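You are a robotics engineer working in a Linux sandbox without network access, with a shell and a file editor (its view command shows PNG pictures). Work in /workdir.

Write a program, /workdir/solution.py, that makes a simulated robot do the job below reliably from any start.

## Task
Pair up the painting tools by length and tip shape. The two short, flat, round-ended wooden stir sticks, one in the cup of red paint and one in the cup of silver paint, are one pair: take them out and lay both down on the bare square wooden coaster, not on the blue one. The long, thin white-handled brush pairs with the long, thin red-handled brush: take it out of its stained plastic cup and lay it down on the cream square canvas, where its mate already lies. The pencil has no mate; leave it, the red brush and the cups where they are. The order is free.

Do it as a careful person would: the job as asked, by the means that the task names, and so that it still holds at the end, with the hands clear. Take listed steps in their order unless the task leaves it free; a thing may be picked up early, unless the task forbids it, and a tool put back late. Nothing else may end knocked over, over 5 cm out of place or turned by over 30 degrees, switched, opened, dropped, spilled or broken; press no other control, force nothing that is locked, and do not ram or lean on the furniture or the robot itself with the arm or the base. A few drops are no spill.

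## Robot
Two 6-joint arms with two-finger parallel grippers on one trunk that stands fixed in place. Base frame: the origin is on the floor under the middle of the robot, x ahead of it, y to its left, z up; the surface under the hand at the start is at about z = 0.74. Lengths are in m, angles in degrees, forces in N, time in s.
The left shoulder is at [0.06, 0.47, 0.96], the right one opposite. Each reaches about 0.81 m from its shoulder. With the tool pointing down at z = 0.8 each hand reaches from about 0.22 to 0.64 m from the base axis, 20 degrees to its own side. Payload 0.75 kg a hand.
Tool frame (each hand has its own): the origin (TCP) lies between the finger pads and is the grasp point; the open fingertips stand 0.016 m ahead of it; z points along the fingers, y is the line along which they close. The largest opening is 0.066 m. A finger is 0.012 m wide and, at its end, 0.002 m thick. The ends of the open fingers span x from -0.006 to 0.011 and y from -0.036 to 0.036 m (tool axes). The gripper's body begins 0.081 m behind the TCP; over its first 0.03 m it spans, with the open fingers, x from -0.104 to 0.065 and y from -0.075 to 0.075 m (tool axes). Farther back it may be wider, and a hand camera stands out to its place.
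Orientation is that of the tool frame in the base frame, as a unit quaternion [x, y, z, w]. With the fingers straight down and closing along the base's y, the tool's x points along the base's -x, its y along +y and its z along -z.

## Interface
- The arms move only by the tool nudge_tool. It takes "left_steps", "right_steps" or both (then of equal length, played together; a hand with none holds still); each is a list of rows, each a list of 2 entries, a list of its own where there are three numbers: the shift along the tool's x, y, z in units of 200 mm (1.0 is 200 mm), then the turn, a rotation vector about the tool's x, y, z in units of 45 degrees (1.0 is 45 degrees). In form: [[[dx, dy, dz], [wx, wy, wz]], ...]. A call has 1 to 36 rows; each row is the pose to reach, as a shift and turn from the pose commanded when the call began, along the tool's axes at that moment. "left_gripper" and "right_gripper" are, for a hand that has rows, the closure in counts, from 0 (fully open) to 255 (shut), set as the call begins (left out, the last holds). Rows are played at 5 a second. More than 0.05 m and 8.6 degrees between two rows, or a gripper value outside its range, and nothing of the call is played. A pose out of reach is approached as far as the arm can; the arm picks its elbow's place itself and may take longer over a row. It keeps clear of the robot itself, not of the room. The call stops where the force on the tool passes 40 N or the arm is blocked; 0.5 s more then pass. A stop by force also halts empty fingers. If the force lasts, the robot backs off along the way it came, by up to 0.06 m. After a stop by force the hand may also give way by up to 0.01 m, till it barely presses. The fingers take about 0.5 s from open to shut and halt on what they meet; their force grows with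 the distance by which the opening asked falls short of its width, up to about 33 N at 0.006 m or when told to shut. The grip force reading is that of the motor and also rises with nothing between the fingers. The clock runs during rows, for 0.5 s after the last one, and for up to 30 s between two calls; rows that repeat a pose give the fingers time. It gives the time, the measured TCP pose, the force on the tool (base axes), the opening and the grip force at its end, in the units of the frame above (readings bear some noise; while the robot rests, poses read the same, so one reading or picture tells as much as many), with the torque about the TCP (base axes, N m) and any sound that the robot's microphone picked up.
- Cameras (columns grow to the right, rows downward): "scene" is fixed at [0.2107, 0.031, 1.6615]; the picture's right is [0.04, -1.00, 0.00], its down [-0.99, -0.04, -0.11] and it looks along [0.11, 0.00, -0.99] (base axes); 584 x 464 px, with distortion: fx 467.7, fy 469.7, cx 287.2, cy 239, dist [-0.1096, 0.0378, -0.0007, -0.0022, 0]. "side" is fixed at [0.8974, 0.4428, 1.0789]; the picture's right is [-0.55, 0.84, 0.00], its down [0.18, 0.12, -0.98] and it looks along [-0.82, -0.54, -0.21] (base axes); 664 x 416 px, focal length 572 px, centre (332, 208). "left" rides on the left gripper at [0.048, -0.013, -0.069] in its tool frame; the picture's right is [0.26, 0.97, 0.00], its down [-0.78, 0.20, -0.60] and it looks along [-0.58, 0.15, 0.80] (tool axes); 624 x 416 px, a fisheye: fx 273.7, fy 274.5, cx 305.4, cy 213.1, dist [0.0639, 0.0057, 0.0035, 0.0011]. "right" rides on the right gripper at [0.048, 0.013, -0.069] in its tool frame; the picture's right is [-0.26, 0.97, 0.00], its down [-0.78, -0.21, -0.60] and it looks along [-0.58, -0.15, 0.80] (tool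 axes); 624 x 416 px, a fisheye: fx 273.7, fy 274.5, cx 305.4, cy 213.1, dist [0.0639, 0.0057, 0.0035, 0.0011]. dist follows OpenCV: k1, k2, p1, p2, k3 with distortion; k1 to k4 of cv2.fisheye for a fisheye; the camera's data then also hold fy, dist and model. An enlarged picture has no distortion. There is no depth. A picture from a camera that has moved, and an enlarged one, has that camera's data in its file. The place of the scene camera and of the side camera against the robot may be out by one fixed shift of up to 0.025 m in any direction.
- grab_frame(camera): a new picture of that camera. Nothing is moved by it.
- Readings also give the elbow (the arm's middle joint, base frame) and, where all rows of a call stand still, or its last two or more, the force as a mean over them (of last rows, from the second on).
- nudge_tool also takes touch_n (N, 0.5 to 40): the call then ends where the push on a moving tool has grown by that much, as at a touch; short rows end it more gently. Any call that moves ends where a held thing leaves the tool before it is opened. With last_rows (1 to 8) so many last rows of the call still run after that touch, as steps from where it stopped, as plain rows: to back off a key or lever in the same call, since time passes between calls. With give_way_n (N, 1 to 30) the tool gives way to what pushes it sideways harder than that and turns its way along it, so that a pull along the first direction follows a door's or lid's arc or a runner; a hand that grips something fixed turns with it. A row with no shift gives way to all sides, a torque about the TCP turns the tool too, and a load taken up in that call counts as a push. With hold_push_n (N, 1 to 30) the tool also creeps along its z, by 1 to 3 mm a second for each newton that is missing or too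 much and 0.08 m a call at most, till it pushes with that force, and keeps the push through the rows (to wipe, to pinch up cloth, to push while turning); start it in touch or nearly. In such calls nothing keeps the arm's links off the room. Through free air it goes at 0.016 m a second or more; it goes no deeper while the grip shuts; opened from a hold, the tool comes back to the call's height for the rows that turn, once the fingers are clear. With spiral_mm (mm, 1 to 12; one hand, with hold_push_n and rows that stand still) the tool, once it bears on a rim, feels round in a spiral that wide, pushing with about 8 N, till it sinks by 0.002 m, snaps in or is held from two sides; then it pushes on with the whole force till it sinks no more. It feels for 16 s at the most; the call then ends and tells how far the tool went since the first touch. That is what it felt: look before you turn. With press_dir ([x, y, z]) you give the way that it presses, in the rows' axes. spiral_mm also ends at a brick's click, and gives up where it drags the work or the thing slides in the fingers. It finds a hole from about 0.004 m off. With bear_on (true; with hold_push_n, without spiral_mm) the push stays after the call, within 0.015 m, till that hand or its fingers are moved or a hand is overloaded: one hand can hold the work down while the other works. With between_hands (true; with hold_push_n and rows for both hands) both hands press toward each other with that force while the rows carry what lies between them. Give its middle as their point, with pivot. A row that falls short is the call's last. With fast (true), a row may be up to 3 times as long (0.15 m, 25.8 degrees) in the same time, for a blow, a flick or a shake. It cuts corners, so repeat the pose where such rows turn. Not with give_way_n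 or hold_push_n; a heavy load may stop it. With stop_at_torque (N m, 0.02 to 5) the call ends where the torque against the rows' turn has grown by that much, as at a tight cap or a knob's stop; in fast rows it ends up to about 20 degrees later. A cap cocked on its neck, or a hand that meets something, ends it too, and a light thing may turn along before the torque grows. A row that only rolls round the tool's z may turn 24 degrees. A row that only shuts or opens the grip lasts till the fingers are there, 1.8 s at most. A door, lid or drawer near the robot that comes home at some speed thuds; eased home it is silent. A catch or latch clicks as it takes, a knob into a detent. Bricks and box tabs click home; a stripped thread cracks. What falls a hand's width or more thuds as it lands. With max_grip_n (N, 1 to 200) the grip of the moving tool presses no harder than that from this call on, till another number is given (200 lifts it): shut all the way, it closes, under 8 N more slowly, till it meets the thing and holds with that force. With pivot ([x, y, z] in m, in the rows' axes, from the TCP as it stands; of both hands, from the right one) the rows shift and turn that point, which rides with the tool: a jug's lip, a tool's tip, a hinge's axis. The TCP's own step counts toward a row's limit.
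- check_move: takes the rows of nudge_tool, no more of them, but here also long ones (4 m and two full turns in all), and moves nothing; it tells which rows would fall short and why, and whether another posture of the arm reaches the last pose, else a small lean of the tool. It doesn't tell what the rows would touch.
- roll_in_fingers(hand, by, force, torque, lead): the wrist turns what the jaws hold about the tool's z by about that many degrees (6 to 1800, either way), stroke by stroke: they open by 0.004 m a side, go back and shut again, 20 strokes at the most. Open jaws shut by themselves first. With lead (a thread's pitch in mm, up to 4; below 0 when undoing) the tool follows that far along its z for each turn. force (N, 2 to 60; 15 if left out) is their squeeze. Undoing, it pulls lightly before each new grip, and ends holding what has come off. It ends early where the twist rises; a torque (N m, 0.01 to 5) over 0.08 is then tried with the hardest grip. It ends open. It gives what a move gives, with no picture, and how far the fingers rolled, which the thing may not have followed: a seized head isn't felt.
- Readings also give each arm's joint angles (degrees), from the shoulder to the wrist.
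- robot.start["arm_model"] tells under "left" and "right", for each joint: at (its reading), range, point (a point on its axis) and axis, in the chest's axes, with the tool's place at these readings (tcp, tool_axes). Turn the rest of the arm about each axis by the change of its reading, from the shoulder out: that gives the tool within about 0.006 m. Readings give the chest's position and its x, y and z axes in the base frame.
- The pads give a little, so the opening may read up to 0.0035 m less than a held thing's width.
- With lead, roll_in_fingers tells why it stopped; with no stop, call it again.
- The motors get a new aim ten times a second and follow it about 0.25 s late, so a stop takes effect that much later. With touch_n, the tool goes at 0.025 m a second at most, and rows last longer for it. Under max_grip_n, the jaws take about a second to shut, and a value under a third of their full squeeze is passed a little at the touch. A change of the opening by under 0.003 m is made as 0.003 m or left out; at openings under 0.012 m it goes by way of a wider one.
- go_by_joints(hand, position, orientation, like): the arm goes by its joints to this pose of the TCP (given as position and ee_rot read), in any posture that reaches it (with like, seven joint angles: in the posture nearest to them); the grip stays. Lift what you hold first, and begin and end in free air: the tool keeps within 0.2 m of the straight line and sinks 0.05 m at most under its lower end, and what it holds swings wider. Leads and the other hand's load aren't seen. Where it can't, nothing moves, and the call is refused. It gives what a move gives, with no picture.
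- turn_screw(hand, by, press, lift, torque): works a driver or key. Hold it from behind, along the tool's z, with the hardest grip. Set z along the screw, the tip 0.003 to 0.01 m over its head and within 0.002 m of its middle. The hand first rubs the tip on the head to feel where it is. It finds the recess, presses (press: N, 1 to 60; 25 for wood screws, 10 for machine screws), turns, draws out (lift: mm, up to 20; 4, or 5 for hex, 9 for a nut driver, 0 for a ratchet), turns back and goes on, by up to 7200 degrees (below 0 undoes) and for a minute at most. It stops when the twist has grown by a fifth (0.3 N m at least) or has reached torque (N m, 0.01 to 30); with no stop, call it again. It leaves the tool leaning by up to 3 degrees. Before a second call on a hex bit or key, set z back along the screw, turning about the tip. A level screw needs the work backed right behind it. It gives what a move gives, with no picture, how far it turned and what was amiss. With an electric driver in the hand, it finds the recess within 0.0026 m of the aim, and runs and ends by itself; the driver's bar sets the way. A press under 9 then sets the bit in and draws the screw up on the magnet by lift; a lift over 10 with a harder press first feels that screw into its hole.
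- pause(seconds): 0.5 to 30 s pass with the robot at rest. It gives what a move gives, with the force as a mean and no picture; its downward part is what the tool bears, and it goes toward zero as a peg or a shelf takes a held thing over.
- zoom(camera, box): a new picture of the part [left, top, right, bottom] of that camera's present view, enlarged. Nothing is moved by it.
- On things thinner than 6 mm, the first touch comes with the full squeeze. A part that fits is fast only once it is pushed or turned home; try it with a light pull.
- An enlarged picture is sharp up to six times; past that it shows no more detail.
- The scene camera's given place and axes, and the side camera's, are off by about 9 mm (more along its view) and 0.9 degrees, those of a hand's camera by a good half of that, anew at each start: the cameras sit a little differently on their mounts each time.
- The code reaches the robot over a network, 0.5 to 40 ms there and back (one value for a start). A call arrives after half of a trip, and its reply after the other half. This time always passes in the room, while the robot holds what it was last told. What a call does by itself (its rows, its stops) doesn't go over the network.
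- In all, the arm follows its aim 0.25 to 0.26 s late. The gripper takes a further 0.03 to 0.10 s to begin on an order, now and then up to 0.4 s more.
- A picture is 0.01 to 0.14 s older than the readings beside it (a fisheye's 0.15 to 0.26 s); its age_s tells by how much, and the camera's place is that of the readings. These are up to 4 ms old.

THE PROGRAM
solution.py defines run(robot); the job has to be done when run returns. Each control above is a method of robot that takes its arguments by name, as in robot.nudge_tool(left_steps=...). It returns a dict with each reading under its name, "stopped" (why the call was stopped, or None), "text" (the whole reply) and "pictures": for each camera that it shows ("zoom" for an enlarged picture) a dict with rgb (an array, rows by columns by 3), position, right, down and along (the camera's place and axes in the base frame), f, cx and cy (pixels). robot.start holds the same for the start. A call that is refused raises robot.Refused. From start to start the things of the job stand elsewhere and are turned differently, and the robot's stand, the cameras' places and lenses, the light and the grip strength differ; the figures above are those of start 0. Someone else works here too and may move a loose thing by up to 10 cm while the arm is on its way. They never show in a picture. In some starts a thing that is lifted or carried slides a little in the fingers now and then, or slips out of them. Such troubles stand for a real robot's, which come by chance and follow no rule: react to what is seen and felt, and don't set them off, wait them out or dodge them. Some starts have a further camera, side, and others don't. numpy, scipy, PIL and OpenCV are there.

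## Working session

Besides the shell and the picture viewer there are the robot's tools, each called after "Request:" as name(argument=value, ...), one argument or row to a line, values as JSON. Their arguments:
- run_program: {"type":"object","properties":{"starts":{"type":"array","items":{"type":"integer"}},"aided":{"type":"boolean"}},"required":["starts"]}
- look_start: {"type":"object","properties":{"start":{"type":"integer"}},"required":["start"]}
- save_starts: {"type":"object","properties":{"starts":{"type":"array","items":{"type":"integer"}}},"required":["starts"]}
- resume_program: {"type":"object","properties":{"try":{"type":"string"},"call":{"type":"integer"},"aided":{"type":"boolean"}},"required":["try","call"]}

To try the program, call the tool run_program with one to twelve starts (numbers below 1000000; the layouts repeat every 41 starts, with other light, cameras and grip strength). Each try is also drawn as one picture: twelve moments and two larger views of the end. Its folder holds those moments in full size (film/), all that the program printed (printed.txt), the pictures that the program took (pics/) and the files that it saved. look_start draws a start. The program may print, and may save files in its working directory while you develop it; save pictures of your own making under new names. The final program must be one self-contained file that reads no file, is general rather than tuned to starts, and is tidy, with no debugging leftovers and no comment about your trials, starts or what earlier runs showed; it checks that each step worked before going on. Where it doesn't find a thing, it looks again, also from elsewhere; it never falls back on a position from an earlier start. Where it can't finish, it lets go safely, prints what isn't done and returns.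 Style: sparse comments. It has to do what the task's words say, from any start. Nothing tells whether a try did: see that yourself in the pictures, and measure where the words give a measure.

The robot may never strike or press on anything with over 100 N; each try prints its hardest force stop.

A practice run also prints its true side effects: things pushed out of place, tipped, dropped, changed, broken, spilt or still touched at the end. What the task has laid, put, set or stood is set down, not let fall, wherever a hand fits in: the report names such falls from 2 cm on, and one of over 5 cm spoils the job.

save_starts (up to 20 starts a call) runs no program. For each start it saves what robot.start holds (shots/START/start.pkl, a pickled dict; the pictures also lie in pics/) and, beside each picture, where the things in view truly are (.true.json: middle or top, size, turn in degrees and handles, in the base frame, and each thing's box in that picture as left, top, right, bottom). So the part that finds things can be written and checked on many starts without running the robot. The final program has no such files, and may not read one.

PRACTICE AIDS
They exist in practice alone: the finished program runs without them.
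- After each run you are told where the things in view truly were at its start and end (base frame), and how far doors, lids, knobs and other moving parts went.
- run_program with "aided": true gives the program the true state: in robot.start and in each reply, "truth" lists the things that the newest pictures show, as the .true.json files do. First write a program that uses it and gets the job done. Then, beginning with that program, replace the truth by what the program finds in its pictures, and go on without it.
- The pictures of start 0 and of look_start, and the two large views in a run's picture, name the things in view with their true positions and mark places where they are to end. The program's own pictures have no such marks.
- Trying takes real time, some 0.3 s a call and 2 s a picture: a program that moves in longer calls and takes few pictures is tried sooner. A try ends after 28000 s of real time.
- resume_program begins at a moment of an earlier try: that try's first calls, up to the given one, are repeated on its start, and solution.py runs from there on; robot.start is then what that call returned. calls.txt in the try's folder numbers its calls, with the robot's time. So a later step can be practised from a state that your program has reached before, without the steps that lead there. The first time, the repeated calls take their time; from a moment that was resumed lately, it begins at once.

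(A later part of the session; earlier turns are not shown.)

```bash
cd /workdir && cat dev/fit.py
```

```text
def balanced(rgb):
    """Colours relative to the white table cover."""
    pixels = rgb[::3, ::3].reshape(-1, 3)
    dim = pixels.min(1)
    bright = pixels[dim >= 0.75 * np.percentile(dim, 93)]
    return (rgb / np.maximum(np.median(bright, 0), 1.0)).astype(np.float32)


def tints(image):
    """Brightness, red over green and green over blue."""
    total = image.sum(-1) / 3 + 0.05
    return image.mean(-1), (image[..., 0] - image[..., 1]) / total, (image[..., 1] - image[..., 2]) / total


def wooden(image):
    light, red, yellow = tints(image)
    brown = (ramp(red + yellow, 0.12, 0.22) * ramp(yellow - 0.35 * red, 0.0, 0.06)
             * ramp(red - 0.15 * yellow, -0.02, 0.03) * ramp(light, 0.12, 0.22))
    overexposed = ramp(image[..., 0], 0.95, 0.99) * ramp(yellow, 0.04, 0.1)
    return np.maximum(brown, overexposed)


def tan(image):
    """Wood, even where glare washes it out."""
    light, red, yellow = tints(image)
    washed = ramp(red + yellow, 0.06, 0.12) * ramp(yellow - 0.35 * red, -0.01, 0.015) * ramp(light, 0.6, 0.75)
    return np.maximum(wooden(image), washed)


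def reddish(image):
    light, red, yellow = tints(image)
    return ramp(red - np.abs(yellow), 0.15, 0.45) * ramp(light, 0.04, 0.1)


def neutral(image):
    _, red, yellow = tints(image)
    return ramp(np.abs(red) + np.abs(yellow), 0.26, 0.14)


def pale(image):
    return neutral(image) * ramp(image.mean(-1), 0.45, 0.65)


def silvery(image):
    light, red, yellow = tints(image)
    dull_or_blue = np.maximum(ramp(light, 0.92, 0.8), ramp(red + yellow, -0.03, -0.08))
    return neutral(image) * dull_or_blue * ramp(light, 0.12, 0.22) * ramp(red + yellow, 0.2, 0.08)


def sooty(image):
    return ramp(image.max(-1), 0.7, 0.4) * (1 - reddish(image))


def purple(image):
    _, red, yellow = tints(image)
    return ramp(np.minimum(red, -yellow), 0.0, 0.08) * (1 - reddish(image))


def grain_of(gx, gy, faint):
    """Edge directions as doubled angles, with strong and weak edges counting alike."""
    xx, yy, xy = (gx ** 2).sum(2), (gy ** 2).sum(2), (gx * gy).sum(2)
    return np.dstack([xx - yy, 2 * xy]) / (xx + yy + faint ** 2)[..., None]


def grain_along(tangents):
    return np.stack([tangents[..., 1] ** 2 - tangents[..., 0] ** 2, -2 * tangents[..., 0] * tangents[..., 1]], -1)


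class Edges:
    """The edges of a view, and outlines fitted to them."""

    def __init__(self, view, hidden=None, faint=0.022):
        self.view, self.faint = view, faint
        self.sharp = balanced(view.rgb)
        self.image = cv2.GaussianBlur(self.sharp, (0, 0), 1.0)
        self.hidden = np.zeros((view.h, view.w), np.float32) if hidden is None else hidden.astype(np.float32)
        self.gx = cv2.Sobel(self.image, cv2.CV_32F, 1, 0) / 8
        self.gy = cv2.Sobel(self.image, cv2.CV_32F, 0, 1) / 8
        self.grain = grain_of(self.gx, self.gy, faint) * (1 - self.hidden)[..., None]
        self.changed = np.ones_like(self.hidden)

    def trace(self, points, tangents):
        p = self.view.project(points)
        return p, unit(self.view.project(points + 2e-4 * tangents) - p)

    def open_at(self, p):
        return self.view.inside(p, 3) & (sample(self.hidden, p) < 0.05)

    def shows(self, colour, points):
        """How much of what is seen at these points has this colour."""
        p = self.view.project(points)
        return share(np.where(self.open_at(p), colour(sample(self.image, p)), np.nan))

    def scan(self, shape, seeds, anchor, radius, keep=5, step=3):
        """Slides each seed across the picture. Gives the best seeds with their shifts."""
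        view = self.view
        scale = view.f[0] / ((anchor - view.origin) @ view.axes[:, 2])
        n = int(np.clip(radius * scale, step, 240) / step)
        pad = 2 * n * step + step
        grain = np.pad(cv2.GaussianBlur(self.grain, (0, 0), step * 0.8), ((pad, pad), (pad, pad), (0, 0)))
        scores = np.zeros((len(seeds), 2 * n + 1, 2 * n + 1), np.float32)
        for score, x in zip(scores, seeds):
            points, tangents, weights = shape(x, view.origin)
            p, t = self.trace(points, tangents)
            near = view.inside(p, -n * step)
            for (u, v), (a, b) in zip(np.rint(p[near]).astype(int) + pad, (grain_along(t) * weights[:, None])[near]):
                patch = grain[v - n * step:v + n * step + 1:step, u - n * step:u + n * step + 1:step]
                score += patch[..., 0] * a + patch[..., 1] * b
        best, which = scores.max(0), scores.argmax(0)
        rows, cols = np.nonzero(best == ndimage.maximum_filter(best, 5))
        return [(np.array(seeds[which[rows[k], cols[k]]], float),
                 view.axes[:, :2] @ [cols[k] - n, rows[k] - n] * step / scale)
                for k in np.argsort(-best[rows, cols])[:keep]]

    def rank(self, points, tangents, weights):
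        """Scores many placements of one outline at once."""
        p, t = self.trace(points, tangents)
        match = (sample(cv2.GaussianBlur(self.grain, (0, 0), 2.5), p) * grain_along(t)).sum(-1)
        return (match * self.view.inside(p)) @ weights

    def nearest(self, p, t, radius):
        normal = np.column_stack([-t[:, 1], t[:, 0]])
        offsets = np.arange(-radius - 0.5, radius + 0.6, 0.5)
        line = p[:, None] + normal[:, None] * offsets[:, None]
        slope = sum(sample(self.gx, line + k * t[:, None]) * normal[:, None, :1]
                    + sample(self.gy, line + k * t[:, None]) * normal[:, None, 1:] for k in (-2.0, 0.0, 2.0)) / 3
        size = np.linalg.norm(slope, axis=2)
        before, here, after = size[:, :-2], size[:, 1:-1], size[:, 2:]
        merit = (here >= before) * (here > after) * here / (here + 2 * self.faint)
        i, k = np.arange(len(p)), (merit * np.exp(-0.6 * (offsets[1:-1] / radius) ** 2)).argmax(1)
        fine = 0.25 * (before[i, k] - after[i, k]) / np.minimum(before[i, k] - 2 * here[i, k] + after[i, k], -1e-9)
        return normal, offsets[1:-1][k] + np.clip(fine, -0.5, 0.5), ramp(merit[i, k], 0.12, 0.4)

    def refine(self, shape, x, spread, radii=(9, 6, 4, 3, 2.5, 2.5)):
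        """Gives the fitted parameters, a score and how well each point lies on an edge (nan if hidden)."""
        x, eye = np.array(x, float), self.view.origin
        for radius in radii:
            points, tangents, weights = shape(x, eye)
            p, t = self.trace(points, tangents)
            normal, offset, trust = self.nearest(p, t, radius)
            trust = trust * weights * self.open_at(p)
            jacobian = np.column_stack([((self.view.project(shape(x + d, eye)[0]) - p) * normal).sum(1) / 0.01
                                        for d in np.diag(spread * 0.01)])
            move, soft = np.zeros(len(x)), max(0.8, radius / 3.5)
            for k in range(4):
                miss = offset - jacobian @ move
                w = trust / (1 + (miss / soft) ** 2 * (k > 0)) / (2.0 * soft) ** 2
                move = np.linalg.solve(jacobian.T @ (w[:, None] * jacobian) + np.eye(len(x)),
                                       jacobian.T @ (w * offset) - x / spread)
            x = x + move * spread
        points, tangents, weights = shape(x, eye)
        p, t = self.trace(points, tangents)
        _, offset, trust = self.nearest(p, t, 3.0)
        support = np.where(self.open_at(p), trust * np.exp(-0.5 * (offset / 1.5) ** 2), np.nan)
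        return x, float(np.nansum(support * weights) - 0.5 * np.sum((x / spread) ** 2)), support


def share(support):
    seen = np.isfinite(support)
    return float(support[seen].mean()) if seen.sum() >= 4 else 0.0


Surface = namedtuple("Surface", "name side top colour")
COASTER = Surface("wooden coaster", 0.095, TABLE + 0.006, wooden)
CANVAS = Surface("canvas", 0.2, TABLE + 0.036, pale)

Cup = namedtuple("Cup", "radius height bead")
PAPER_CUP, PLASTIC_CUP = Cup(0.028, 0.055, 0.001), Cup(0.027, 0.06, 0.001)


class Stick:
    """The build of a tool, measured from its clean end, and how it leans in a cup."""

    flat, length, half_thick = True, 0.114, 0.001
    profile = ([0.0, 0.114], [0.00475, 0.00475])
    cup, tilt, middle, in_view = PAPER_CUP, 36.0, (0.0175, 0.051), 0.058
    grip, spacing, goal = 0.02, 0.026, COASTER
    clean, marked = np.linspace(0.004, 0.05, 12), np.linspace(0.08, 0.108, 12)

    def __init__(self, name, handle, mark, paint):
        self.name, self.handle, self.mark, self.paint = name, handle, mark, paint

    def outline(self, tip, axes, eye, length):
        """axes: x from the clean end toward the other, y across, z out of the upper face."""
        ends = [(tip, -1.0)] + ([(tip + axes[:, 0] * self.length, 1.0)] if length >= self.length and self.flat else [])
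        s = np.linspace(0.005, min(length, self.length - 0.005), int(length / 0.0025))
        half, wide = np.interp(s, *self.profile)[:, None], self.profile[1][0]
        spine = tip + s[:, None] * axes[:, 0]
        across = axes[:, 1] if self.flat else unit(np.cross(eye - tip, axes[:, 0]))
        points = [spine + across * half, spine - across * half]
        tangents = [np.tile(axes[:, 0], (2 * len(s), 1))]
        outward = [np.tile(across, (len(s), 1)), np.tile(-across, (len(s), 1))]
        a = np.radians(np.linspace(-66, 66, 7))[:, None]
        for end, sign in ends:
            out, deep = (sign * axes[:, 0], 0.0045) if self.flat else (unit(np.cross(eye - tip, across)), wide)
            points.append(end - sign * axes[:, 0] * deep + out * deep * np.cos(a) + across * wide * np.sin(a))
            tangents.append(unit(across * wide * np.cos(a) - out * deep * np.sin(a)))
            outward.append(out * wide * np.cos(a) + across * deep * np.sin(a))
        points, outward = np.vstack(points), np.vstack(outward)
        if self.flat:
            sight = unit(eye - points)
            lean = -(sight * unit(outward)).sum(1) * np.sign(sight @ axes[:, 2])
            points = points + np.clip(lean * 30, -1, 1)[:, None] * self.half_thick * axes[:, 2]
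        return points, np.vstack(tangents), np.r_[np.ones(2 * len(s)), np.full(len(points) - 2 * len(s), 2.0)]


class Brush(Stick):
    flat, length, half_thick = False, 0.16, 0.004
    profile = ([0.0, 0.01, 0.03, 0.05, 0.07, 0.09, 0.094, 0.148, 0.16],
               [0.0024, 0.0029, 0.0035, 0.0039, 0.004, 0.004, 0.0038, 0.0033, 0.001])
    cup, tilt, middle, in_view = PLASTIC_CUP, 30.0, (0.0253, 0.074), 0.116
    grip, spacing, goal = 0.05, 0.042, CANVAS
    clean, marked = np.linspace(0.008, 0.08, 12), np.r_[np.linspace(0.096, 0.114, 7), np.linspace(0.146, 0.153, 4)]


TOOLS = (Brush("white brush", pale, sooty, purple),
         Stick("silver stir stick", tan, silvery, sooty),
         Stick("red stir stick", tan, reddish, reddish))


class Rod:
    """Where a tool is: its clean end, its axes and the middle of its cup's rim, if it stands in one."""

    def __init__(self, tool, tip, axes, rim=None, upright=np.eye(3)):
        self.tool, self.tip, self.axes, self.rim, self.upright = tool, tip, axes, rim, upright
        self.standing = rim is not None
        self.middle = self.at(tool.length / 2)

    @staticmethod
    def through(tool, middle, azimuth, slope, rim=None):
        axes = turn(UP * np.radians(azimuth)) @ turn([0.0, np.radians(slope), 0.0])
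        return Rod(tool, middle - axes[:, 0] * tool.length / 2, axes, rim)

    @staticmethod
    def between(tool, tip, end):
        return Rod.through(tool, (tip + end) / 2, bearing(end - tip), np.degrees(np.arcsin(unit(tip - end)[2])))

    @staticmethod
    def leaning(tool, place, azimuth):
        foot = np.r_[place[:2], TABLE]
        middle = foot - heading(azimuth) * tool.middle[0] + UP * tool.middle[1]
        return Rod.through(tool, middle, azimuth, 90 - tool.tilt, foot + UP * tool.cup.height)

    def at(self, distance):
        return self.tip + np.multiply.outer(distance, self.axes[:, 0])

    def spine(self):
        return self.at(np.linspace(0, self.tool.length, 17))

    def extent(self):
        if not self.standing:
            return self.spine()
        return np.vstack([self.tip, self.rim + heading(np.arange(0, 360, 45)) * self.tool.cup.radius])

    def moved(self, x):
        pivot, spin = self.rim if self.standing else self.middle, turn(x[3:6])
        return Rod(self.tool, pivot + x[:3] + spin @ (self.tip - pivot), spin @ self.axes @ turn([x[6], 0.0, 0.0]),
                   pivot + x[:3] if self.standing else None, spin @ self.upright)

    def shape(self, x, eye):
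        rod, tool = self.moved(x), self.tool
        points, tangents, weights = tool.outline(rod.tip, rod.axes, eye, tool.in_view if rod.standing else tool.length)
        if rod.standing:
            ring, along, ones = rim_outline(rod.rim + x[7:10], rod.upright, tool.cup, x[10:12], eye)
            return np.vstack([points, ring]), np.vstack([tangents, along]), np.r_[weights, ones / 2]
        return points, tangents, weights

    def likeness(self, edges):
        """How well the colours along it suit the tool."""
        clean = edges.shows(self.tool.handle, self.at(self.tool.clean))
        marked = self.tool.marked[self.tool.marked < (self.tool.in_view if self.standing else np.inf)]
        if not len(marked):
            return clean
        return min(clean, edges.shows(self.tool.mark, self.at(marked)), 1 - self.stray_red(edges))

    def stray_red(self, edges):
        """Tells the tools that have no red part from the red brush."""
        return 0.0 if self.tool.mark is reddish else float(ramp(edges.shows(reddish, self.spine()), 0.08, 0.24))


RIM_POINTS = 72


def rim_outline(centre, axes, cup, oval, eye):
    a = np.linspace(0, 2 * np.pi, RIM_POINTS // 2, endpoint=False)[:, None]
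    ring = centre + (axes[:, 0] * np.cos(a) + axes[:, 1] * np.sin(a)) * (
        cup.radius + oval[0] * np.cos(2 * a) + oval[1] * np.sin(2 * a))
    along = axes[:, 1] * np.cos(a) - axes[:, 0] * np.sin(a)
    out = unit(np.cross(along, eye - ring)) * cup.bead
    return np.vstack([ring + out, ring - out]), np.vstack([along, along]), np.ones(RIM_POINTS)


def locate_rod(edges, rod, spread, angles):
    """Fits a tool, with its cup's rim, near where it is expected. Gives it and the support for the fit."""
    eye, tool, angles = edges.view.origin, rod.tool, np.radians(np.broadcast_to(angles, 3))
    radius = 2.2 * spread[0] + 0.1 * angles[0]
    spread = np.r_[spread, angles, 0.12 if tool.flat else 1e-3]
    starts = []
    if rod.standing:
        spread = np.r_[spread, [0.0015] * 3, 0.001, 0.001]
        points, tangents, weights = tool.outline(rod.tip, rod.axes, eye, tool.in_view)
        spins = np.random.default_rng(0).normal(0, 1.3, (4000, 3)) * angles
        spins[:, 2] = wrap(spins[:, 2], 2 * np.pi)
        turns = Rotation.from_rotvec(spins).as_matrix().transpose(0, 2, 1)

        def rim(x, _):
            return rim_outline(rod.rim + x[:3], rod.upright, tool.cup, x[3:], eye)

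        seeds = [np.r_[unit(rod.rim - eye) * d, 0, 0] for d in np.linspace(-0.7, 0.7, 7) * radius]
        for x, shift in edges.scan(rim, seeds, rod.rim, radius, keep=4):
            x[:3] += shift
            x = edges.refine(rim, x, np.r_[spread[:3] + 0.05 * angles[0], 0.001, 0.001], (6, 4, 3))[0]
            scores = edges.rank(rod.rim + x[:3] + (points - rod.rim) @ turns, tangents @ turns, weights)
            for k in np.argsort(0.3 * ((spins / angles) ** 2).sum(1) - scores)[:2]:
                starts.append(np.r_[x[:3], spins[k], np.zeros(4), turn(-2 * UP * spins[k, 2])[:2, :2] @ x[3:]])
    else:
        seeds = [np.r_[unit(rod.middle - eye) * d * spread[2], rod.axes[:, 1] * b * angles[0] + UP * a * angles[2], 0]
                 for d in (-1.5, 0.0, 1.5) for a in np.linspace(-2, 2, 9) for b in (-1.2, 0.0, 1.2)]
        for x, shift in edges.scan(rod.shape, seeds, rod.middle, radius, keep=8):
            x[:3] += shift
            starts.append(x)

    def merit(fit):
        return fit[1] + 25 * rod.moved(fit[0]).likeness(edges)

    best = max((edges.refine(rod.shape, x, spread) for x in starts), key=merit)
    if not rod.standing:
        # A lying tool's shadow has much the same outline, so the places to either side are tried too.
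        across = np.r_[unit(np.cross(rod.moved(best[0]).axes[:, 0], eye - rod.middle)), np.zeros(4)]
        starts = [best[0] + across * d for d in (-0.009, -0.005, 0.005, 0.009)] + [np.zeros(7)]
        best = max([best] + [edges.refine(rod.shape, x, spread, (5, 4, 3, 2.5)) for x in starts], key=merit)
    x, _, support = best
    LOG('  rod', tool.name, x[:3] * 1e3, np.degrees(x[3:7]), share(support[:-RIM_POINTS] if rod.standing else support), share(support[-RIM_POINTS:]) if rod.standing else '', 'like', rod.moved(x).likeness(edges))
    if rod.standing:
        return rod.moved(x), min(share(support[:-RIM_POINTS]), 1.6 * share(support[-RIM_POINTS:]))
    LOG('    ends', np.round([share(support[-14:-7]), share(support[-7:])], 2))
    return rod.moved(x), min(share(support), share(support[-14:]) + 0.15 if tool.flat else 1.0, 1 - rod.moved(x).stray_red(edges))


class Square:
    """The coaster or the canvas, by the middle of its top."""

    def __init__(self, surface, centre, axes, marks=None):
        self.surface, self.centre, self.axes, self.marks = surface, centre, axes, marks or {}

    def place(self, local):
        return self.centre + local @ self.axes.T

    def local(self, points):
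        return (points - self.centre) @ self.axes

    def covers(self, points, border=0.0):
        return np.abs(self.local(points)[..., :2]).max(-1) < self.surface.side / 2 + border

    def spread(self, part, count=7):
        steps = np.linspace(-0.5, 0.5, count) * part * self.surface.side
        return self.place(lattice(steps, steps, (0.0,)))

    def load(self):
        """Points along the marked brush, which runs on past its marks at both ends."""
        local = np.vstack([*self.marks.values(), np.zeros((0, 3))])[::4]
        if len(local) > 2:
            local = np.vstack([local + main_axis(local) * d for d in (-0.05, 0.0, 0.05)])
        return self.place(local)

    def moved(self, x):
        return Square(self.surface, self.centre + x[:3], turn(x[3:6]) @ self.axes, self.marks)

    def sides(self):
        outward = np.repeat(heading(np.arange(0, 360, 90)), 20, 0) @ self.axes.T
        tangents = np.cross(self.axes[:, 2], outward)
        steps = np.tile(np.linspace(-0.46, 0.46, 20), 4)[:, None]
        return self.centre + (outward / 2 + tangents * steps) * self.surface.side, tangents, outward

    def shape(self, x, eye):
        square = self.moved(x)
        points, tangents, outward = square.sides()
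        facing = ((eye - self.centre) * outward).sum(1) > self.surface.side / 2
        drop = facing[:, None] * (self.surface.top - TABLE) * square.axes[:, 2]
        return points - drop, tangents, np.ones(len(points))


FINGER_SECTIONS = [(0.005, 0.002, FINGER_TIP), (0.009, 0.0065, 0.001), (0.013, 0.011, -0.014), (0.017, 0.02, -0.028),
                   (0.021, 0.028, -0.042)]


def finger_hulls(gap):
    return np.array([np.vstack([lattice((-x, 0.0, x), side * (gap / 2 + np.array([0.0, y])), (z,))
                                for x, y, z in FINGER_SECTIONS]) for side in (-1, 1)])


def finger_mask(view, p, axes, gap):
    mask = np.zeros((view.h, view.w), np.uint8)
    for hull in finger_hulls(gap):
        pixels = np.clip(view.project(p + hull @ axes.T), -5e3, 5e3)
        cv2.fillConvexPoly(mask, cv2.convexHull(np.rint(pixels).astype(np.int32)), 1)
    return cv2.dilate(mask, np.ones((11, 11), np.uint8))


def fingertip_outline():
    points, tangents, y = [], [], OPEN / 2
    lines = (((0.005, y, FINGER_TIP), (-0.005, y, FINGER_TIP), 0.2, 5),
             ((0.005, y + 0.0008, FINGER_TIP), (0.0123, y + 0.01, -0.014), 0.05, 10),
             ((-0.005, y, FINGER_TIP), (-0.013, y + 0.0015, -0.014), 0.05, 10))
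    for side in (-1, 1):
        for a, b, first, count in lines:
            a, b = np.multiply(a, (1, side, 1)), np.multiply(b, (1, side, 1))
            points += [a + (b - a) * t for t in np.linspace(first, 0.8, count)]
            tangents += [unit(b - a)] * count
    return np.array(points), np.array(tangents)


def fit_mount(view, p, axes):
    """How a hand camera lies against its stated place, seen from the open fingers: a shift and a turn in tool axes."""
    points, tangents = fingertip_outline()
    eye = axes.T @ (view.origin - p)

    def shape(x, _):
        spin = turn(x[3:6])
        return p + ((points - eye - x[:3]) @ spin + eye) @ axes.T, tangents @ spin @ axes.T, np.ones(len(points))

    edges = Edges(view, faint=0.1)
    seeds = [np.r_[axes.T @ view.axes[:, 2] * d, np.zeros(3)] for d in np.arange(-0.021, 0.022, 0.003)]
    fits = []
    for x, shift in edges.scan(shape, seeds, p + axes[:, 2] * FINGER_TIP, 0.014, step=2):
        x[:3] -= axes.T @ shift
        fits.append(edges.refine(shape, x, np.repeat([0.006, 0.007], 3), (5, 4, 3, 2.5, 2.5)))
    x, _, support = max(fits, key=itemgetter(1))
    return x, min(share(half) for half in np.split(support, 2))
```

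```bash
cd /workdir && cat dev/plan.py dev/dbg.py dev/drops.py dev/sm.py dev/lg.sh dev/v.py dev/sub.py
```

```text
class Layout:
    """What one survey of the table has found."""

    def __init__(self):
        self.squares, self.rods, self.cups = {}, {}, []
        self.busy = self.bulky = np.zeros((0, 3))

    def add(self, rod):
        """Enters a tool; what it shows of red or black is no mark of the square under it."""
        self.rods[rod.tool] = rod
        line = cKDTree(rod.at(np.linspace(0, rod.tool.length, 40))[:, :2])
        for square in self.squares.values():
            square.marks = {colour: local[line.query(square.place(local)[:, :2])[0] > 0.007]
                            for colour, local in square.marks.items()}

    def shift(self, by):
        self.squares = {surface: square.moved(np.r_[by, 0, 0, 0]) for surface, square in self.squares.items()}
        self.rods = {tool: rod.moved(np.r_[by, np.zeros(4)]) for tool, rod in self.rods.items()}
        self.cups = [cup + by for cup in self.cups]
        self.busy, self.bulky = self.busy + by, self.bulky + by

    def knows(self, tool):
        return tool in self.rods and tool.goal in self.squares

    def done(self, tool):
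        if not self.knows(tool) or self.rods[tool].standing:
            return False
        rod, square = self.rods[tool], self.squares[tool.goal]
        return square.covers(rod.middle, -0.012) and square.covers(rod.spine()).mean() > 0.55

    def company(self, tool):
        """Points of what already lies where this tool is to go."""
        square = self.squares[tool.goal]
        return np.vstack([square.load()] + [
            rod.spine() for other, rod in self.rods.items()
            if other is not tool and not rod.standing and square.covers(rod.spine(), 0.01).any()])


class Relief:
    """The heights of points as a grid, widened by so many cells level and so many more sloping."""

    CELL, CORNER, CELLS = 0.005, np.array([-0.2, -0.9]), (260, 360)

    def __init__(self, points, level, sloping):
        self.grid = np.full(self.CELLS, TABLE, np.float32)
        np.maximum.at(self.grid, self.cells(points), points[:, 2])
        for k in range(level + sloping):
            kernel = cv2.getStructuringElement(cv2.MORPH_RECT if k % 2 else cv2.MORPH_CROSS, (3, 3))
            self.grid = np.maximum(self.grid, cv2.dilate(self.grid, kernel) - (0.0 if k < level else 0.015))

    def cells(self, points):
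        cells = np.rint((points[:, :2] - self.CORNER) / self.CELL).astype(int)
        return tuple(np.clip(cells, 0, np.array(self.CELLS) - 1).T)

    def over(self, points):
        return points[:, 2] - self.grid[self.cells(points)]

    def room(self, points):
        return float(self.over(points).min())


class Terrain:
    """What stands on the table: closely, and widened for safety with unknown things taken as low or as tall."""

    def __init__(self, layout, without):
        known = [lattice(np.arange(-0.2, 0.17, 0.01), np.arange(-0.9, 0.9, 0.01), (0.835,))]
        known += [points for square in layout.squares.values() for points in (square.spread(1.0, 45), square.load() + UP * 0.004)]
        known += [rod.spine() + UP * tool.half_thick for tool, rod in layout.rods.items() if tool is not without]
        known += [np.r_[cup[:2], TABLE + PLASTIC_CUP.height] + heading(np.arange(0, 360, 10)) * radius
                  for cup in layout.cups for radius in (0.008, 0.018, 0.028)]
        unknown = layout.bulky
        for square in layout.squares.values():
            unknown = unknown[~square.covers(unknown, 0.012)]
        for cup in layout.cups:
            unknown = unknown[np.linalg.norm(unknown[:, :2] - cup[:2], axis=1) > 0.05]
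        low, tall = (np.vstack(known + [unknown * [1, 1, 0] + UP * (TABLE + height)]) for height in (0.036, 0.1))
        self.close, self.low, self.tall = Relief(low, 1, 0), Relief(low, 3, 4), Relief(tall, 3, 4)


HAND_BODY = np.vstack([
    lattice((-0.02, 0.02), (-0.03, 0.0, 0.03), (-0.045,)),
    lattice((-0.03, 0.03), np.linspace(-0.075, 0.075, 7), (-0.081, -0.111)),
    lattice((-0.104, -0.08, -0.055), (-0.03, 0.0, 0.03), (-0.081, -0.14)),
    lattice((0.045, 0.065), (-0.025, 0.0, 0.025), (-0.064, -0.085, -0.111)),
    lattice((-0.045, 0.045), (-0.04, 0.0, 0.04), (-0.15, -0.2))])
FINGER_ENDS = lattice((-0.005, 0.005), (-0.008, 0.008), (FINGER_TIP,))
NARROW, LOOSE = 0.028, 0.017
FINGERS = {gap: finger_hulls(gap).reshape(-1, 3) for gap in (NARROW, LOOSE)}
HOVER, SAG = 0.035, 0.02
STAND_OFF = 0.085


class Hold:
    """How a tool sits in the fingers: gripped so far from its clean end, at this angle to them and this far out.

    With a skew, the fingers come down askew to a lying tool and turn it as they close.
    With a cant, they lean to one side. They come down with this gap.
    """

    def __init__(self, tool, station, angle, depth, skew=0.0, cant=0.0, gap=NARROW):
        self.tool, self.station, self.angle, self.depth = tool, station, angle, depth
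        self.skew, self.cant, self.gap = skew, cant, gap
        a = np.radians(angle)
        along, across = np.array([-np.sin(a), 0.0, np.cos(a)]), np.array([0.0, np.sign(angle), 0.0])
        self.axes = np.column_stack([along, across, np.cross(along, across)])
        self.tip = np.array([0.0, 0.0, depth]) - along * station

    @staticmethod
    def of(rod, p, axes):
        tip, along = axes.T @ (rod.tip - p), axes.T @ rod.axes[:, 0]
        station = -tip[0] / along[0]
        return Hold(rod.tool, station, np.degrees(np.arctan2(-along[0], along[2])), tip[2] + station * along[2])

    def hand_for(self, rod, skew=0.0, cant=0.0):
        axes = turn(UP * np.radians(skew)) @ rod.axes @ turn([np.radians(cant), 0.0, 0.0]) @ self.axes.T
        return rod.at(self.station) - axes[:, 2] * self.depth, axes

    def taking(self, rod):
        return self.hand_for(rod, self.skew, self.cant)

    def rod_in(self, p, axes):
        return Rod(self.tool, p + axes @ self.tip, axes @ self.axes)

    def laying(self, spot, azimuth, dip):
        """The hand's pose with the fingertips and the tool's far end on the surface and its middle over spot."""
        slope, lever = 0.0, max(self.tool.length - self.station, 0.06)
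        for _ in range(3):
            rod = Rod.through(self.tool, spot, azimuth, slope + dip)
            p, axes = self.hand_for(rod)
            lift = spot[2] - (p + FINGER_ENDS @ axes.T)[:, 2].min()
            slope = np.degrees(np.clip((rod.at(self.station)[2] + lift - spot[2] - self.tool.half_thick) / lever, 0, 0.3))
        return p + UP * lift, axes


def strain(reach, terrain, poses):
    """How awkward these poses are for an arm; inf if one is out of reach or touches something."""
    margin, points = np.inf, []
    for p, axes in poses:
        angles, elbow, wrist = reach.solve(p, axes)
        margin = min(margin, reach.margin(angles, wrist))
        if margin < 1:
            return np.inf
        points += [p + HAND_BODY @ axes.T, wrist + np.linspace(0, 0.8, 7)[:, None] * (elbow - wrist) - UP * 0.045]
    points = np.vstack(points)
    room = terrain.low.room(points)
    if room < 0.004:
        return np.inf
    return (3 * ramp(margin, 26, 2) ** 2 + 8 * ramp(margin, 9, 1) ** 2 + 4 * ramp(room, 0.045, 0) ** 2
            + 0.6 * ramp(terrain.tall.room(points), 0.0, -0.02))


def way_out(rod):
    """The shift that takes a tool out of its cup, or off what it lies on."""
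    if not rod.standing:
        return UP * 0.03
    direction = UP * 1.3 - rod.axes[:, 0]
    return direction * (rod.rim[2] + 0.024 - rod.at(rod.tool.length)[2]) / direction[2]


def holds(rod, tried):
    """The holds that suit a tool, as lists of (cost, hold) that differ only in how the fingers come down.

    Holds like those that were tried on it as it lay cost more. The fingers may truly lean to one side
    and pass over a flat stick, so each new try at it cants them another way.
    """
    tool = rod.tool
    if rod.standing:
        return [[(((angle - 60) / 25) ** 2 + 2.0 * (sign < 0), Hold(tool, tool.grip, sign * angle, 0.004))]
                for angle in range(30, 76, 4) for sign in (1, -1)]
    if tool.flat:
        cant = (0.0, 4.0, -4.0)[len(tried) % 3]
        ways = [((skew / 10) ** 2, (skew, cant, NARROW)) for skew in (0, 12, -12)] + [(1.5, (0, cant, LOOSE))]
    else:
        ways = [((skew / 18) ** 2, (skew, 0, NARROW)) for skew in (0, 15, -15, 30, -30, 45, -45)]
        ways += [(1.0 + (cant / 16) ** 2, (0, cant, LOOSE)) for cant in (0, 13, -13, 25, -25)]
    stations = zip(np.array([0.12, 0.22, 0.35, 0.5, 0.68, 0.85]) * tool.length, (1.5, 0.6, 0.15, 0.0, 1.5, 3.0))
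    return [[(cost + extra + (lean / 22) ** 2 + 0.3 * (sign < 0)
              + sum(cost + (hold.station == station) * (1 + (hold.angle == sign * (90 - lean))) for hold in tried),
              Hold(tool, station, sign * (90 - lean), FINGER_TIP - tool.half_thick, *way)) for extra, way in ways]
            for station, cost in stations for lean in (0, 12, 24, 34, 42, -12, -24, -34, -42) for sign in (1, -1)]


def effort(hand, terrain, rod, hold):
    p, axes = hold.taking(rod)
    cost = strain(hand.reach, terrain, [(p, axes), (p - axes[:, 2] * STAND_OFF, axes), (p + way_out(rod), axes)])
    if rod.standing or np.isinf(cost):
        return cost
    fingers = np.vstack([p + FINGERS[hold.gap] @ axes.T - axes[:, 2] * back for back in (0.0, 0.015)])
    fingers[:, 2] += rod.at(hold.station)[2] - rod.tool.half_thick - fingers[:, 2].min()
    swept = min(terrain.low.room(hold.rod_in(p, axes).spine()) - terrain.low.room(rod.spine()), 0.0)
    return (cost + 40 * np.sqrt(ramp(terrain.close.over(fingers), -0.001, -0.012).mean())
            + 10 * ramp(terrain.low.over(fingers), 0.0, -0.02).mean() + 4 * ramp(swept, 0.0, -0.02))


def grips(hands, terrain, rod, tried=()):
    """The ways to take a tool, easiest first, as (cost, hand, hold)."""
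    options = [min(((cost + effort(hand, terrain, rod, hold), hand, hold) for cost, hold in alike), key=itemgetter(0))
               for alike in holds(rod, tried) for hand in hands]
    return sorted((option for option in options if np.isfinite(option[0])), key=itemgetter(0))[:50]


def lanes(tool, square, company, first_of_two):
    """The places for a tool on a square, best first, as (cost, spot, azimuth)."""
    half, azimuths = square.surface.side / 2, bearing(square.axes[:, 0]) + np.arange(5, 360, 10)
    offsets = np.array([-0.5, 0.5]) * tool.spacing if first_of_two else np.linspace(-0.68, 0.68, 25) * half
    if len(company) > 2:
        azimuths = bearing(main_axis(company)) + np.arange(0, 360, 10)
    needed = tool.spacing * np.linspace(1.2, 0.6, 17).clip(max=1.0)[:, None]
    places = []
    for azimuth in azimuths:
        askew = 0.6 * np.sin(np.radians(azimuth - azimuths[0])) ** 2 * (len(company) > 2)
        for offset in offsets:
            spot = square.centre + heading(azimuth + 90) * offset
            spine = Rod.through(tool, spot, azimuth, 0.0).spine()
            gap = (np.linalg.norm(spine[:, None, :2] - company[:, :2], axis=2) / needed).min(initial=1.0)
            places.append((askew + 1.5 * (offset / half) ** 2 + 6 * ramp(abs(offset) / half, 0.35, 0.7) ** 2
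                           + 2 * (1 - square.covers(spine).mean()) + 9 * ramp(gap, 1.0, 0.3) ** 1.5, spot, azimuth))
    return sorted(places, key=itemgetter(0))


Plan = namedtuple("Plan", "cost hand hold spot azimuth dip")


def best_plan(terrain, options, places, afterwards=lambda spot, azimuth: 0.0):
    """Pairs a grip with a place. With a dip, the tool's far end lands first and it turns in the fingers."""
    best = Plan(np.inf, *[None] * 5)
    for place_cost, spot, azimuth in places:
        later = None
        for grip_cost, hand, hold in options:
            for dip in (0.0, 8.0, 16.0):
                cost = place_cost + grip_cost + dip / 6
                if cost + (later or 0.0) >= best.cost:
                    break
                p, axes = hold.laying(spot, azimuth, dip)
                cost += strain(hand.reach, terrain, [(p, axes), (p + UP * HOVER, axes)])
                if cost < best.cost:
                    later = afterwards(spot, azimuth) if later is None else later
                    if cost + later < best.cost:
                        best = Plan(cost + later, hand, hold, spot, azimuth, dip)
    return best if best.hand else None


import pickle, time, os
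np.set_printoptions(precision=3, suppress=True, linewidth=200)
_LOG, _KEPT, _TRUTH, _ROBOT = [], [], {}, []
_NAMES = {'white brush': 'art brush', 'silver stir stick': 'silver stir stick', 'red stir stick': 'red stir stick', 'wooden coaster': 'square coaster', 'canvas': 'stretched canvas'}


def LOG(*a):
    _LOG.append(' '.join(str(np.round(x, 4)) if isinstance(x, (float, np.floating)) else str(x) for x in a))


def KEEP(tag, hand):
    _KEPT[-1].update(tag=tag, hand=hand and hand.name, p=hand and hand.p, axes=hand and hand.axes, gap=hand and hand.gap, mount=hand and hand.camera.mount)


def SURVEY(job):
    L = job.layout
    for k, v in list(L.squares.items()) + list(L.rods.items()):
        c = v.centre if isinstance(v, Square) else v.middle
        t = _TRUTH.get(_NAMES[k.name])
        LOG('SEEN', k.name, c, round(bearing(v.axes[:, 0])), getattr(v, 'standing', ''), isinstance(v, Rod) and L.done(k), *(('err', (c - t['centre']) * 1e3, t['yaw'], t['tilt']) if t else ()))


def TRUTH(tag, hand, hold):
    if _TRUTH and _NAMES[hold.tool.name] in _TRUTH:
        _ROBOT[0].grab_frame(camera='scene'); _KEPT.pop()
        t = _TRUTH[_NAMES[hold.tool.name]]; rod = hold.rod_in(hand.p, hand.axes)
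        LOG('TRUTH', tag, t['centre'], t['yaw'], t['tilt'], t.get('foot_top_z'), 'exp', rod.middle, round(bearing(rod.axes[:, 0]) - 90), round(np.degrees(np.arccos(-rod.axes[2, 0]))), 'across', round(wrap(t['yaw'] - bearing(hand.axes[:, 1]), 180)))


class _Spy:
    def __init__(s, robot):
        s._r = robot; s.start = robot.start; s.Refused = robot.Refused; s.n = 0; s.read = robot.start
        if robot.start.get('time_s', 0) > 1 or 'arm_model' not in robot.start:
            s.start = dict(pickle.load(open('/workdir/shots/0/start.pkl', 'rb')), **robot.pause(seconds=0.5))
            s.start['pictures'] = {c: robot.grab_frame(camera=c)['pictures'][c] for c in ('scene', 'left', 'right')}
            init = Job.__init__
            def again(self, r):
                init(self, r); self.handled = set(TOOLS)
            Job.__init__ = again
    def __getattr__(s, name):
        def call(**kw):
            r = getattr(s._r, name)(**kw); s.n += 1
            for t in r.get('truth') or []: _TRUTH[t['name']] = t
            if 'left_position' in r: s.read = r
            if r.get('stopped') or 'sound' in r.get('text', '') or 'short' in r.get('text', ''): _LOG.append('TEXT ' + ' | '.join(l for l in r['text'].split('\n') if not l.startswith(('left_', 'right_', 'chest', 'time_s')))[:600])
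            for c, p in (r.get('pictures') or {}).items():
                _KEPT.append(dict(pic=p, cam=kw.get('camera'), zoom=name == 'zoom', n=s.n, tag='', truth=dict(_TRUTH), read={k: v for k, v in s.read.items() if k not in ('pictures', 'truth', 'text', 'arm_model')}))
                _LOG.append(f'  pic {len(_KEPT) - 1} call {s.n} {name} {kw}')
            return r
        return call


_run = run


def run(robot):
    try:
        _ROBOT.append(_Spy(robot))
        _run(_ROBOT[0])
    finally:
        open('log.txt', 'w').write('\n'.join(_LOG) + '\n')
        pickle.dump(_KEPT, open('log.pkl', 'wb'))


_go, _carry, _dropped = Hand.go, Job.carry, set()


def _carry_drop(self, plan):
    tool = plan.hold.tool
    if tool in _dropped:
        return _carry(self, plan)
    _dropped.add(tool)
    rng = np.random.default_rng(int(abs(plan.hand.p[0]) * 1e4) + 1)

    def go(hand, *waypoints, step=0.03, **options):
        if len(waypoints) < 4:
            return _go(hand, *waypoints, step=step, **options)
        k = int(rng.uniform(0.1, 1.0) * len(waypoints))
        hand.play(hand.route(waypoints[:max(k, 1)], step))
        LOG('DROP', tool.name, k, len(waypoints), hand.p)
        hand.hold = None
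        hand.play(hand.route(waypoints[k:k + 3], step), gap=0.02)
        raise Interrupted('test drop')
    Hand.go = go
    try:
        _carry(self, plan)
    finally:
        Hand.go = _go


Job.carry = _carry_drop
import sys,glob,re,os
nums=lambda l:[float(x) for x in re.findall(r'-?\d+\.?\d*(?:e-?\d+)?',l)]
for d in sorted(glob.glob('/workdir/runs/'+sys.argv[1]+'*'),key=lambda d:(d.split('_start')[0],int(d.split('start')[-1]))):
    if not os.path.exists(d+'/log.txt'): print(d,'no log'); continue
    t=open(d+'/log.txt').read(); L=t.split('\n'); ev=[]
    for l in L:
        w=l.split()
        if l.startswith('PLAN') and not l.startswith('PLAN lay'):
            k=[i for i,x in enumerate(w) if x in('left','right')]
            ev.append('\n   '+w[1]+(' %s %s/%.0f/%s c%s'%(w[k[0]][0],w[k[0]+1],float(w[k[0]+2])*1e3,w[k[0]+3],w[-1][:4]) if k else ' NOPLAN(%s)'%w[-1]))
        if l.startswith('gripped'): n=nums(l); ev.append('g%.1f/%.0f/%.0f'%(n[0]*1e3,n[1]*1e3,n[3]*1e3))
        if l.startswith('refound'): ev.append('rf-' if 'None' in l else 'rf%.0f'%(nums(l)[0]**2+nums(l)[1]**2)**.5)
        if l.startswith('down'): ev.append('dn%.0f'%nums(l)[2])
        if l.startswith('DROP'): ev.append('DROP')
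        if l.startswith('CRASH'): ev.append('CRASH')
        if l.startswith('TEXT') and ('stopped' in l or 'sound' in l): ev.append('['+l.split('|')[-1][:70]+']')
    out=' '.join(ev)
    print(d.split('/')[-1],'surv',t.count('SEEN wooden'),'frames',t.count("grab_frame {'camera': 'scene'}"),out if len(sys.argv)>2 else out.replace('\n  ',' |'))
#!/bin/bash
# lg.sh run [extra exclusion]
grep -vE "^  (guess|square|cups|pic|  ends${2:+|$2})" /workdir/runs/$1/log.txt | sed -E 's/ +/ /g' | cut -c1-${W:-170}
import sys,pickle; sys.path.insert(0,'dev')
from mont import show
L=pickle.load(open(sys.argv[1]+'/log.pkl','rb'))
cols=int(sys.argv[2]); sc=float(sys.argv[3]); idx=[int(a) for a in sys.argv[4:]]
show([L[i]['pic']['rgb'] for i in idx],cols,scale=sc,labels=[f"{i} {L[i].get('tag','')}" for i in idx])
def sub(f,a,b):
    f='/workdir/dev/'+f+'.py'; s=open(f).read(); assert s.count(a)==1,(f,a,s.count(a)); open(f,'w').write(s.replace(a,b))
def between(f,a,b,new):
    f='/workdir/dev/'+f+'.py'; s=open(f).read(); assert s.count(a)==1,(f,a,s.count(a)); i=s.index(a); j=s.index(b,i); open(f,'w').write(s[:i]+new+s[j:])
```

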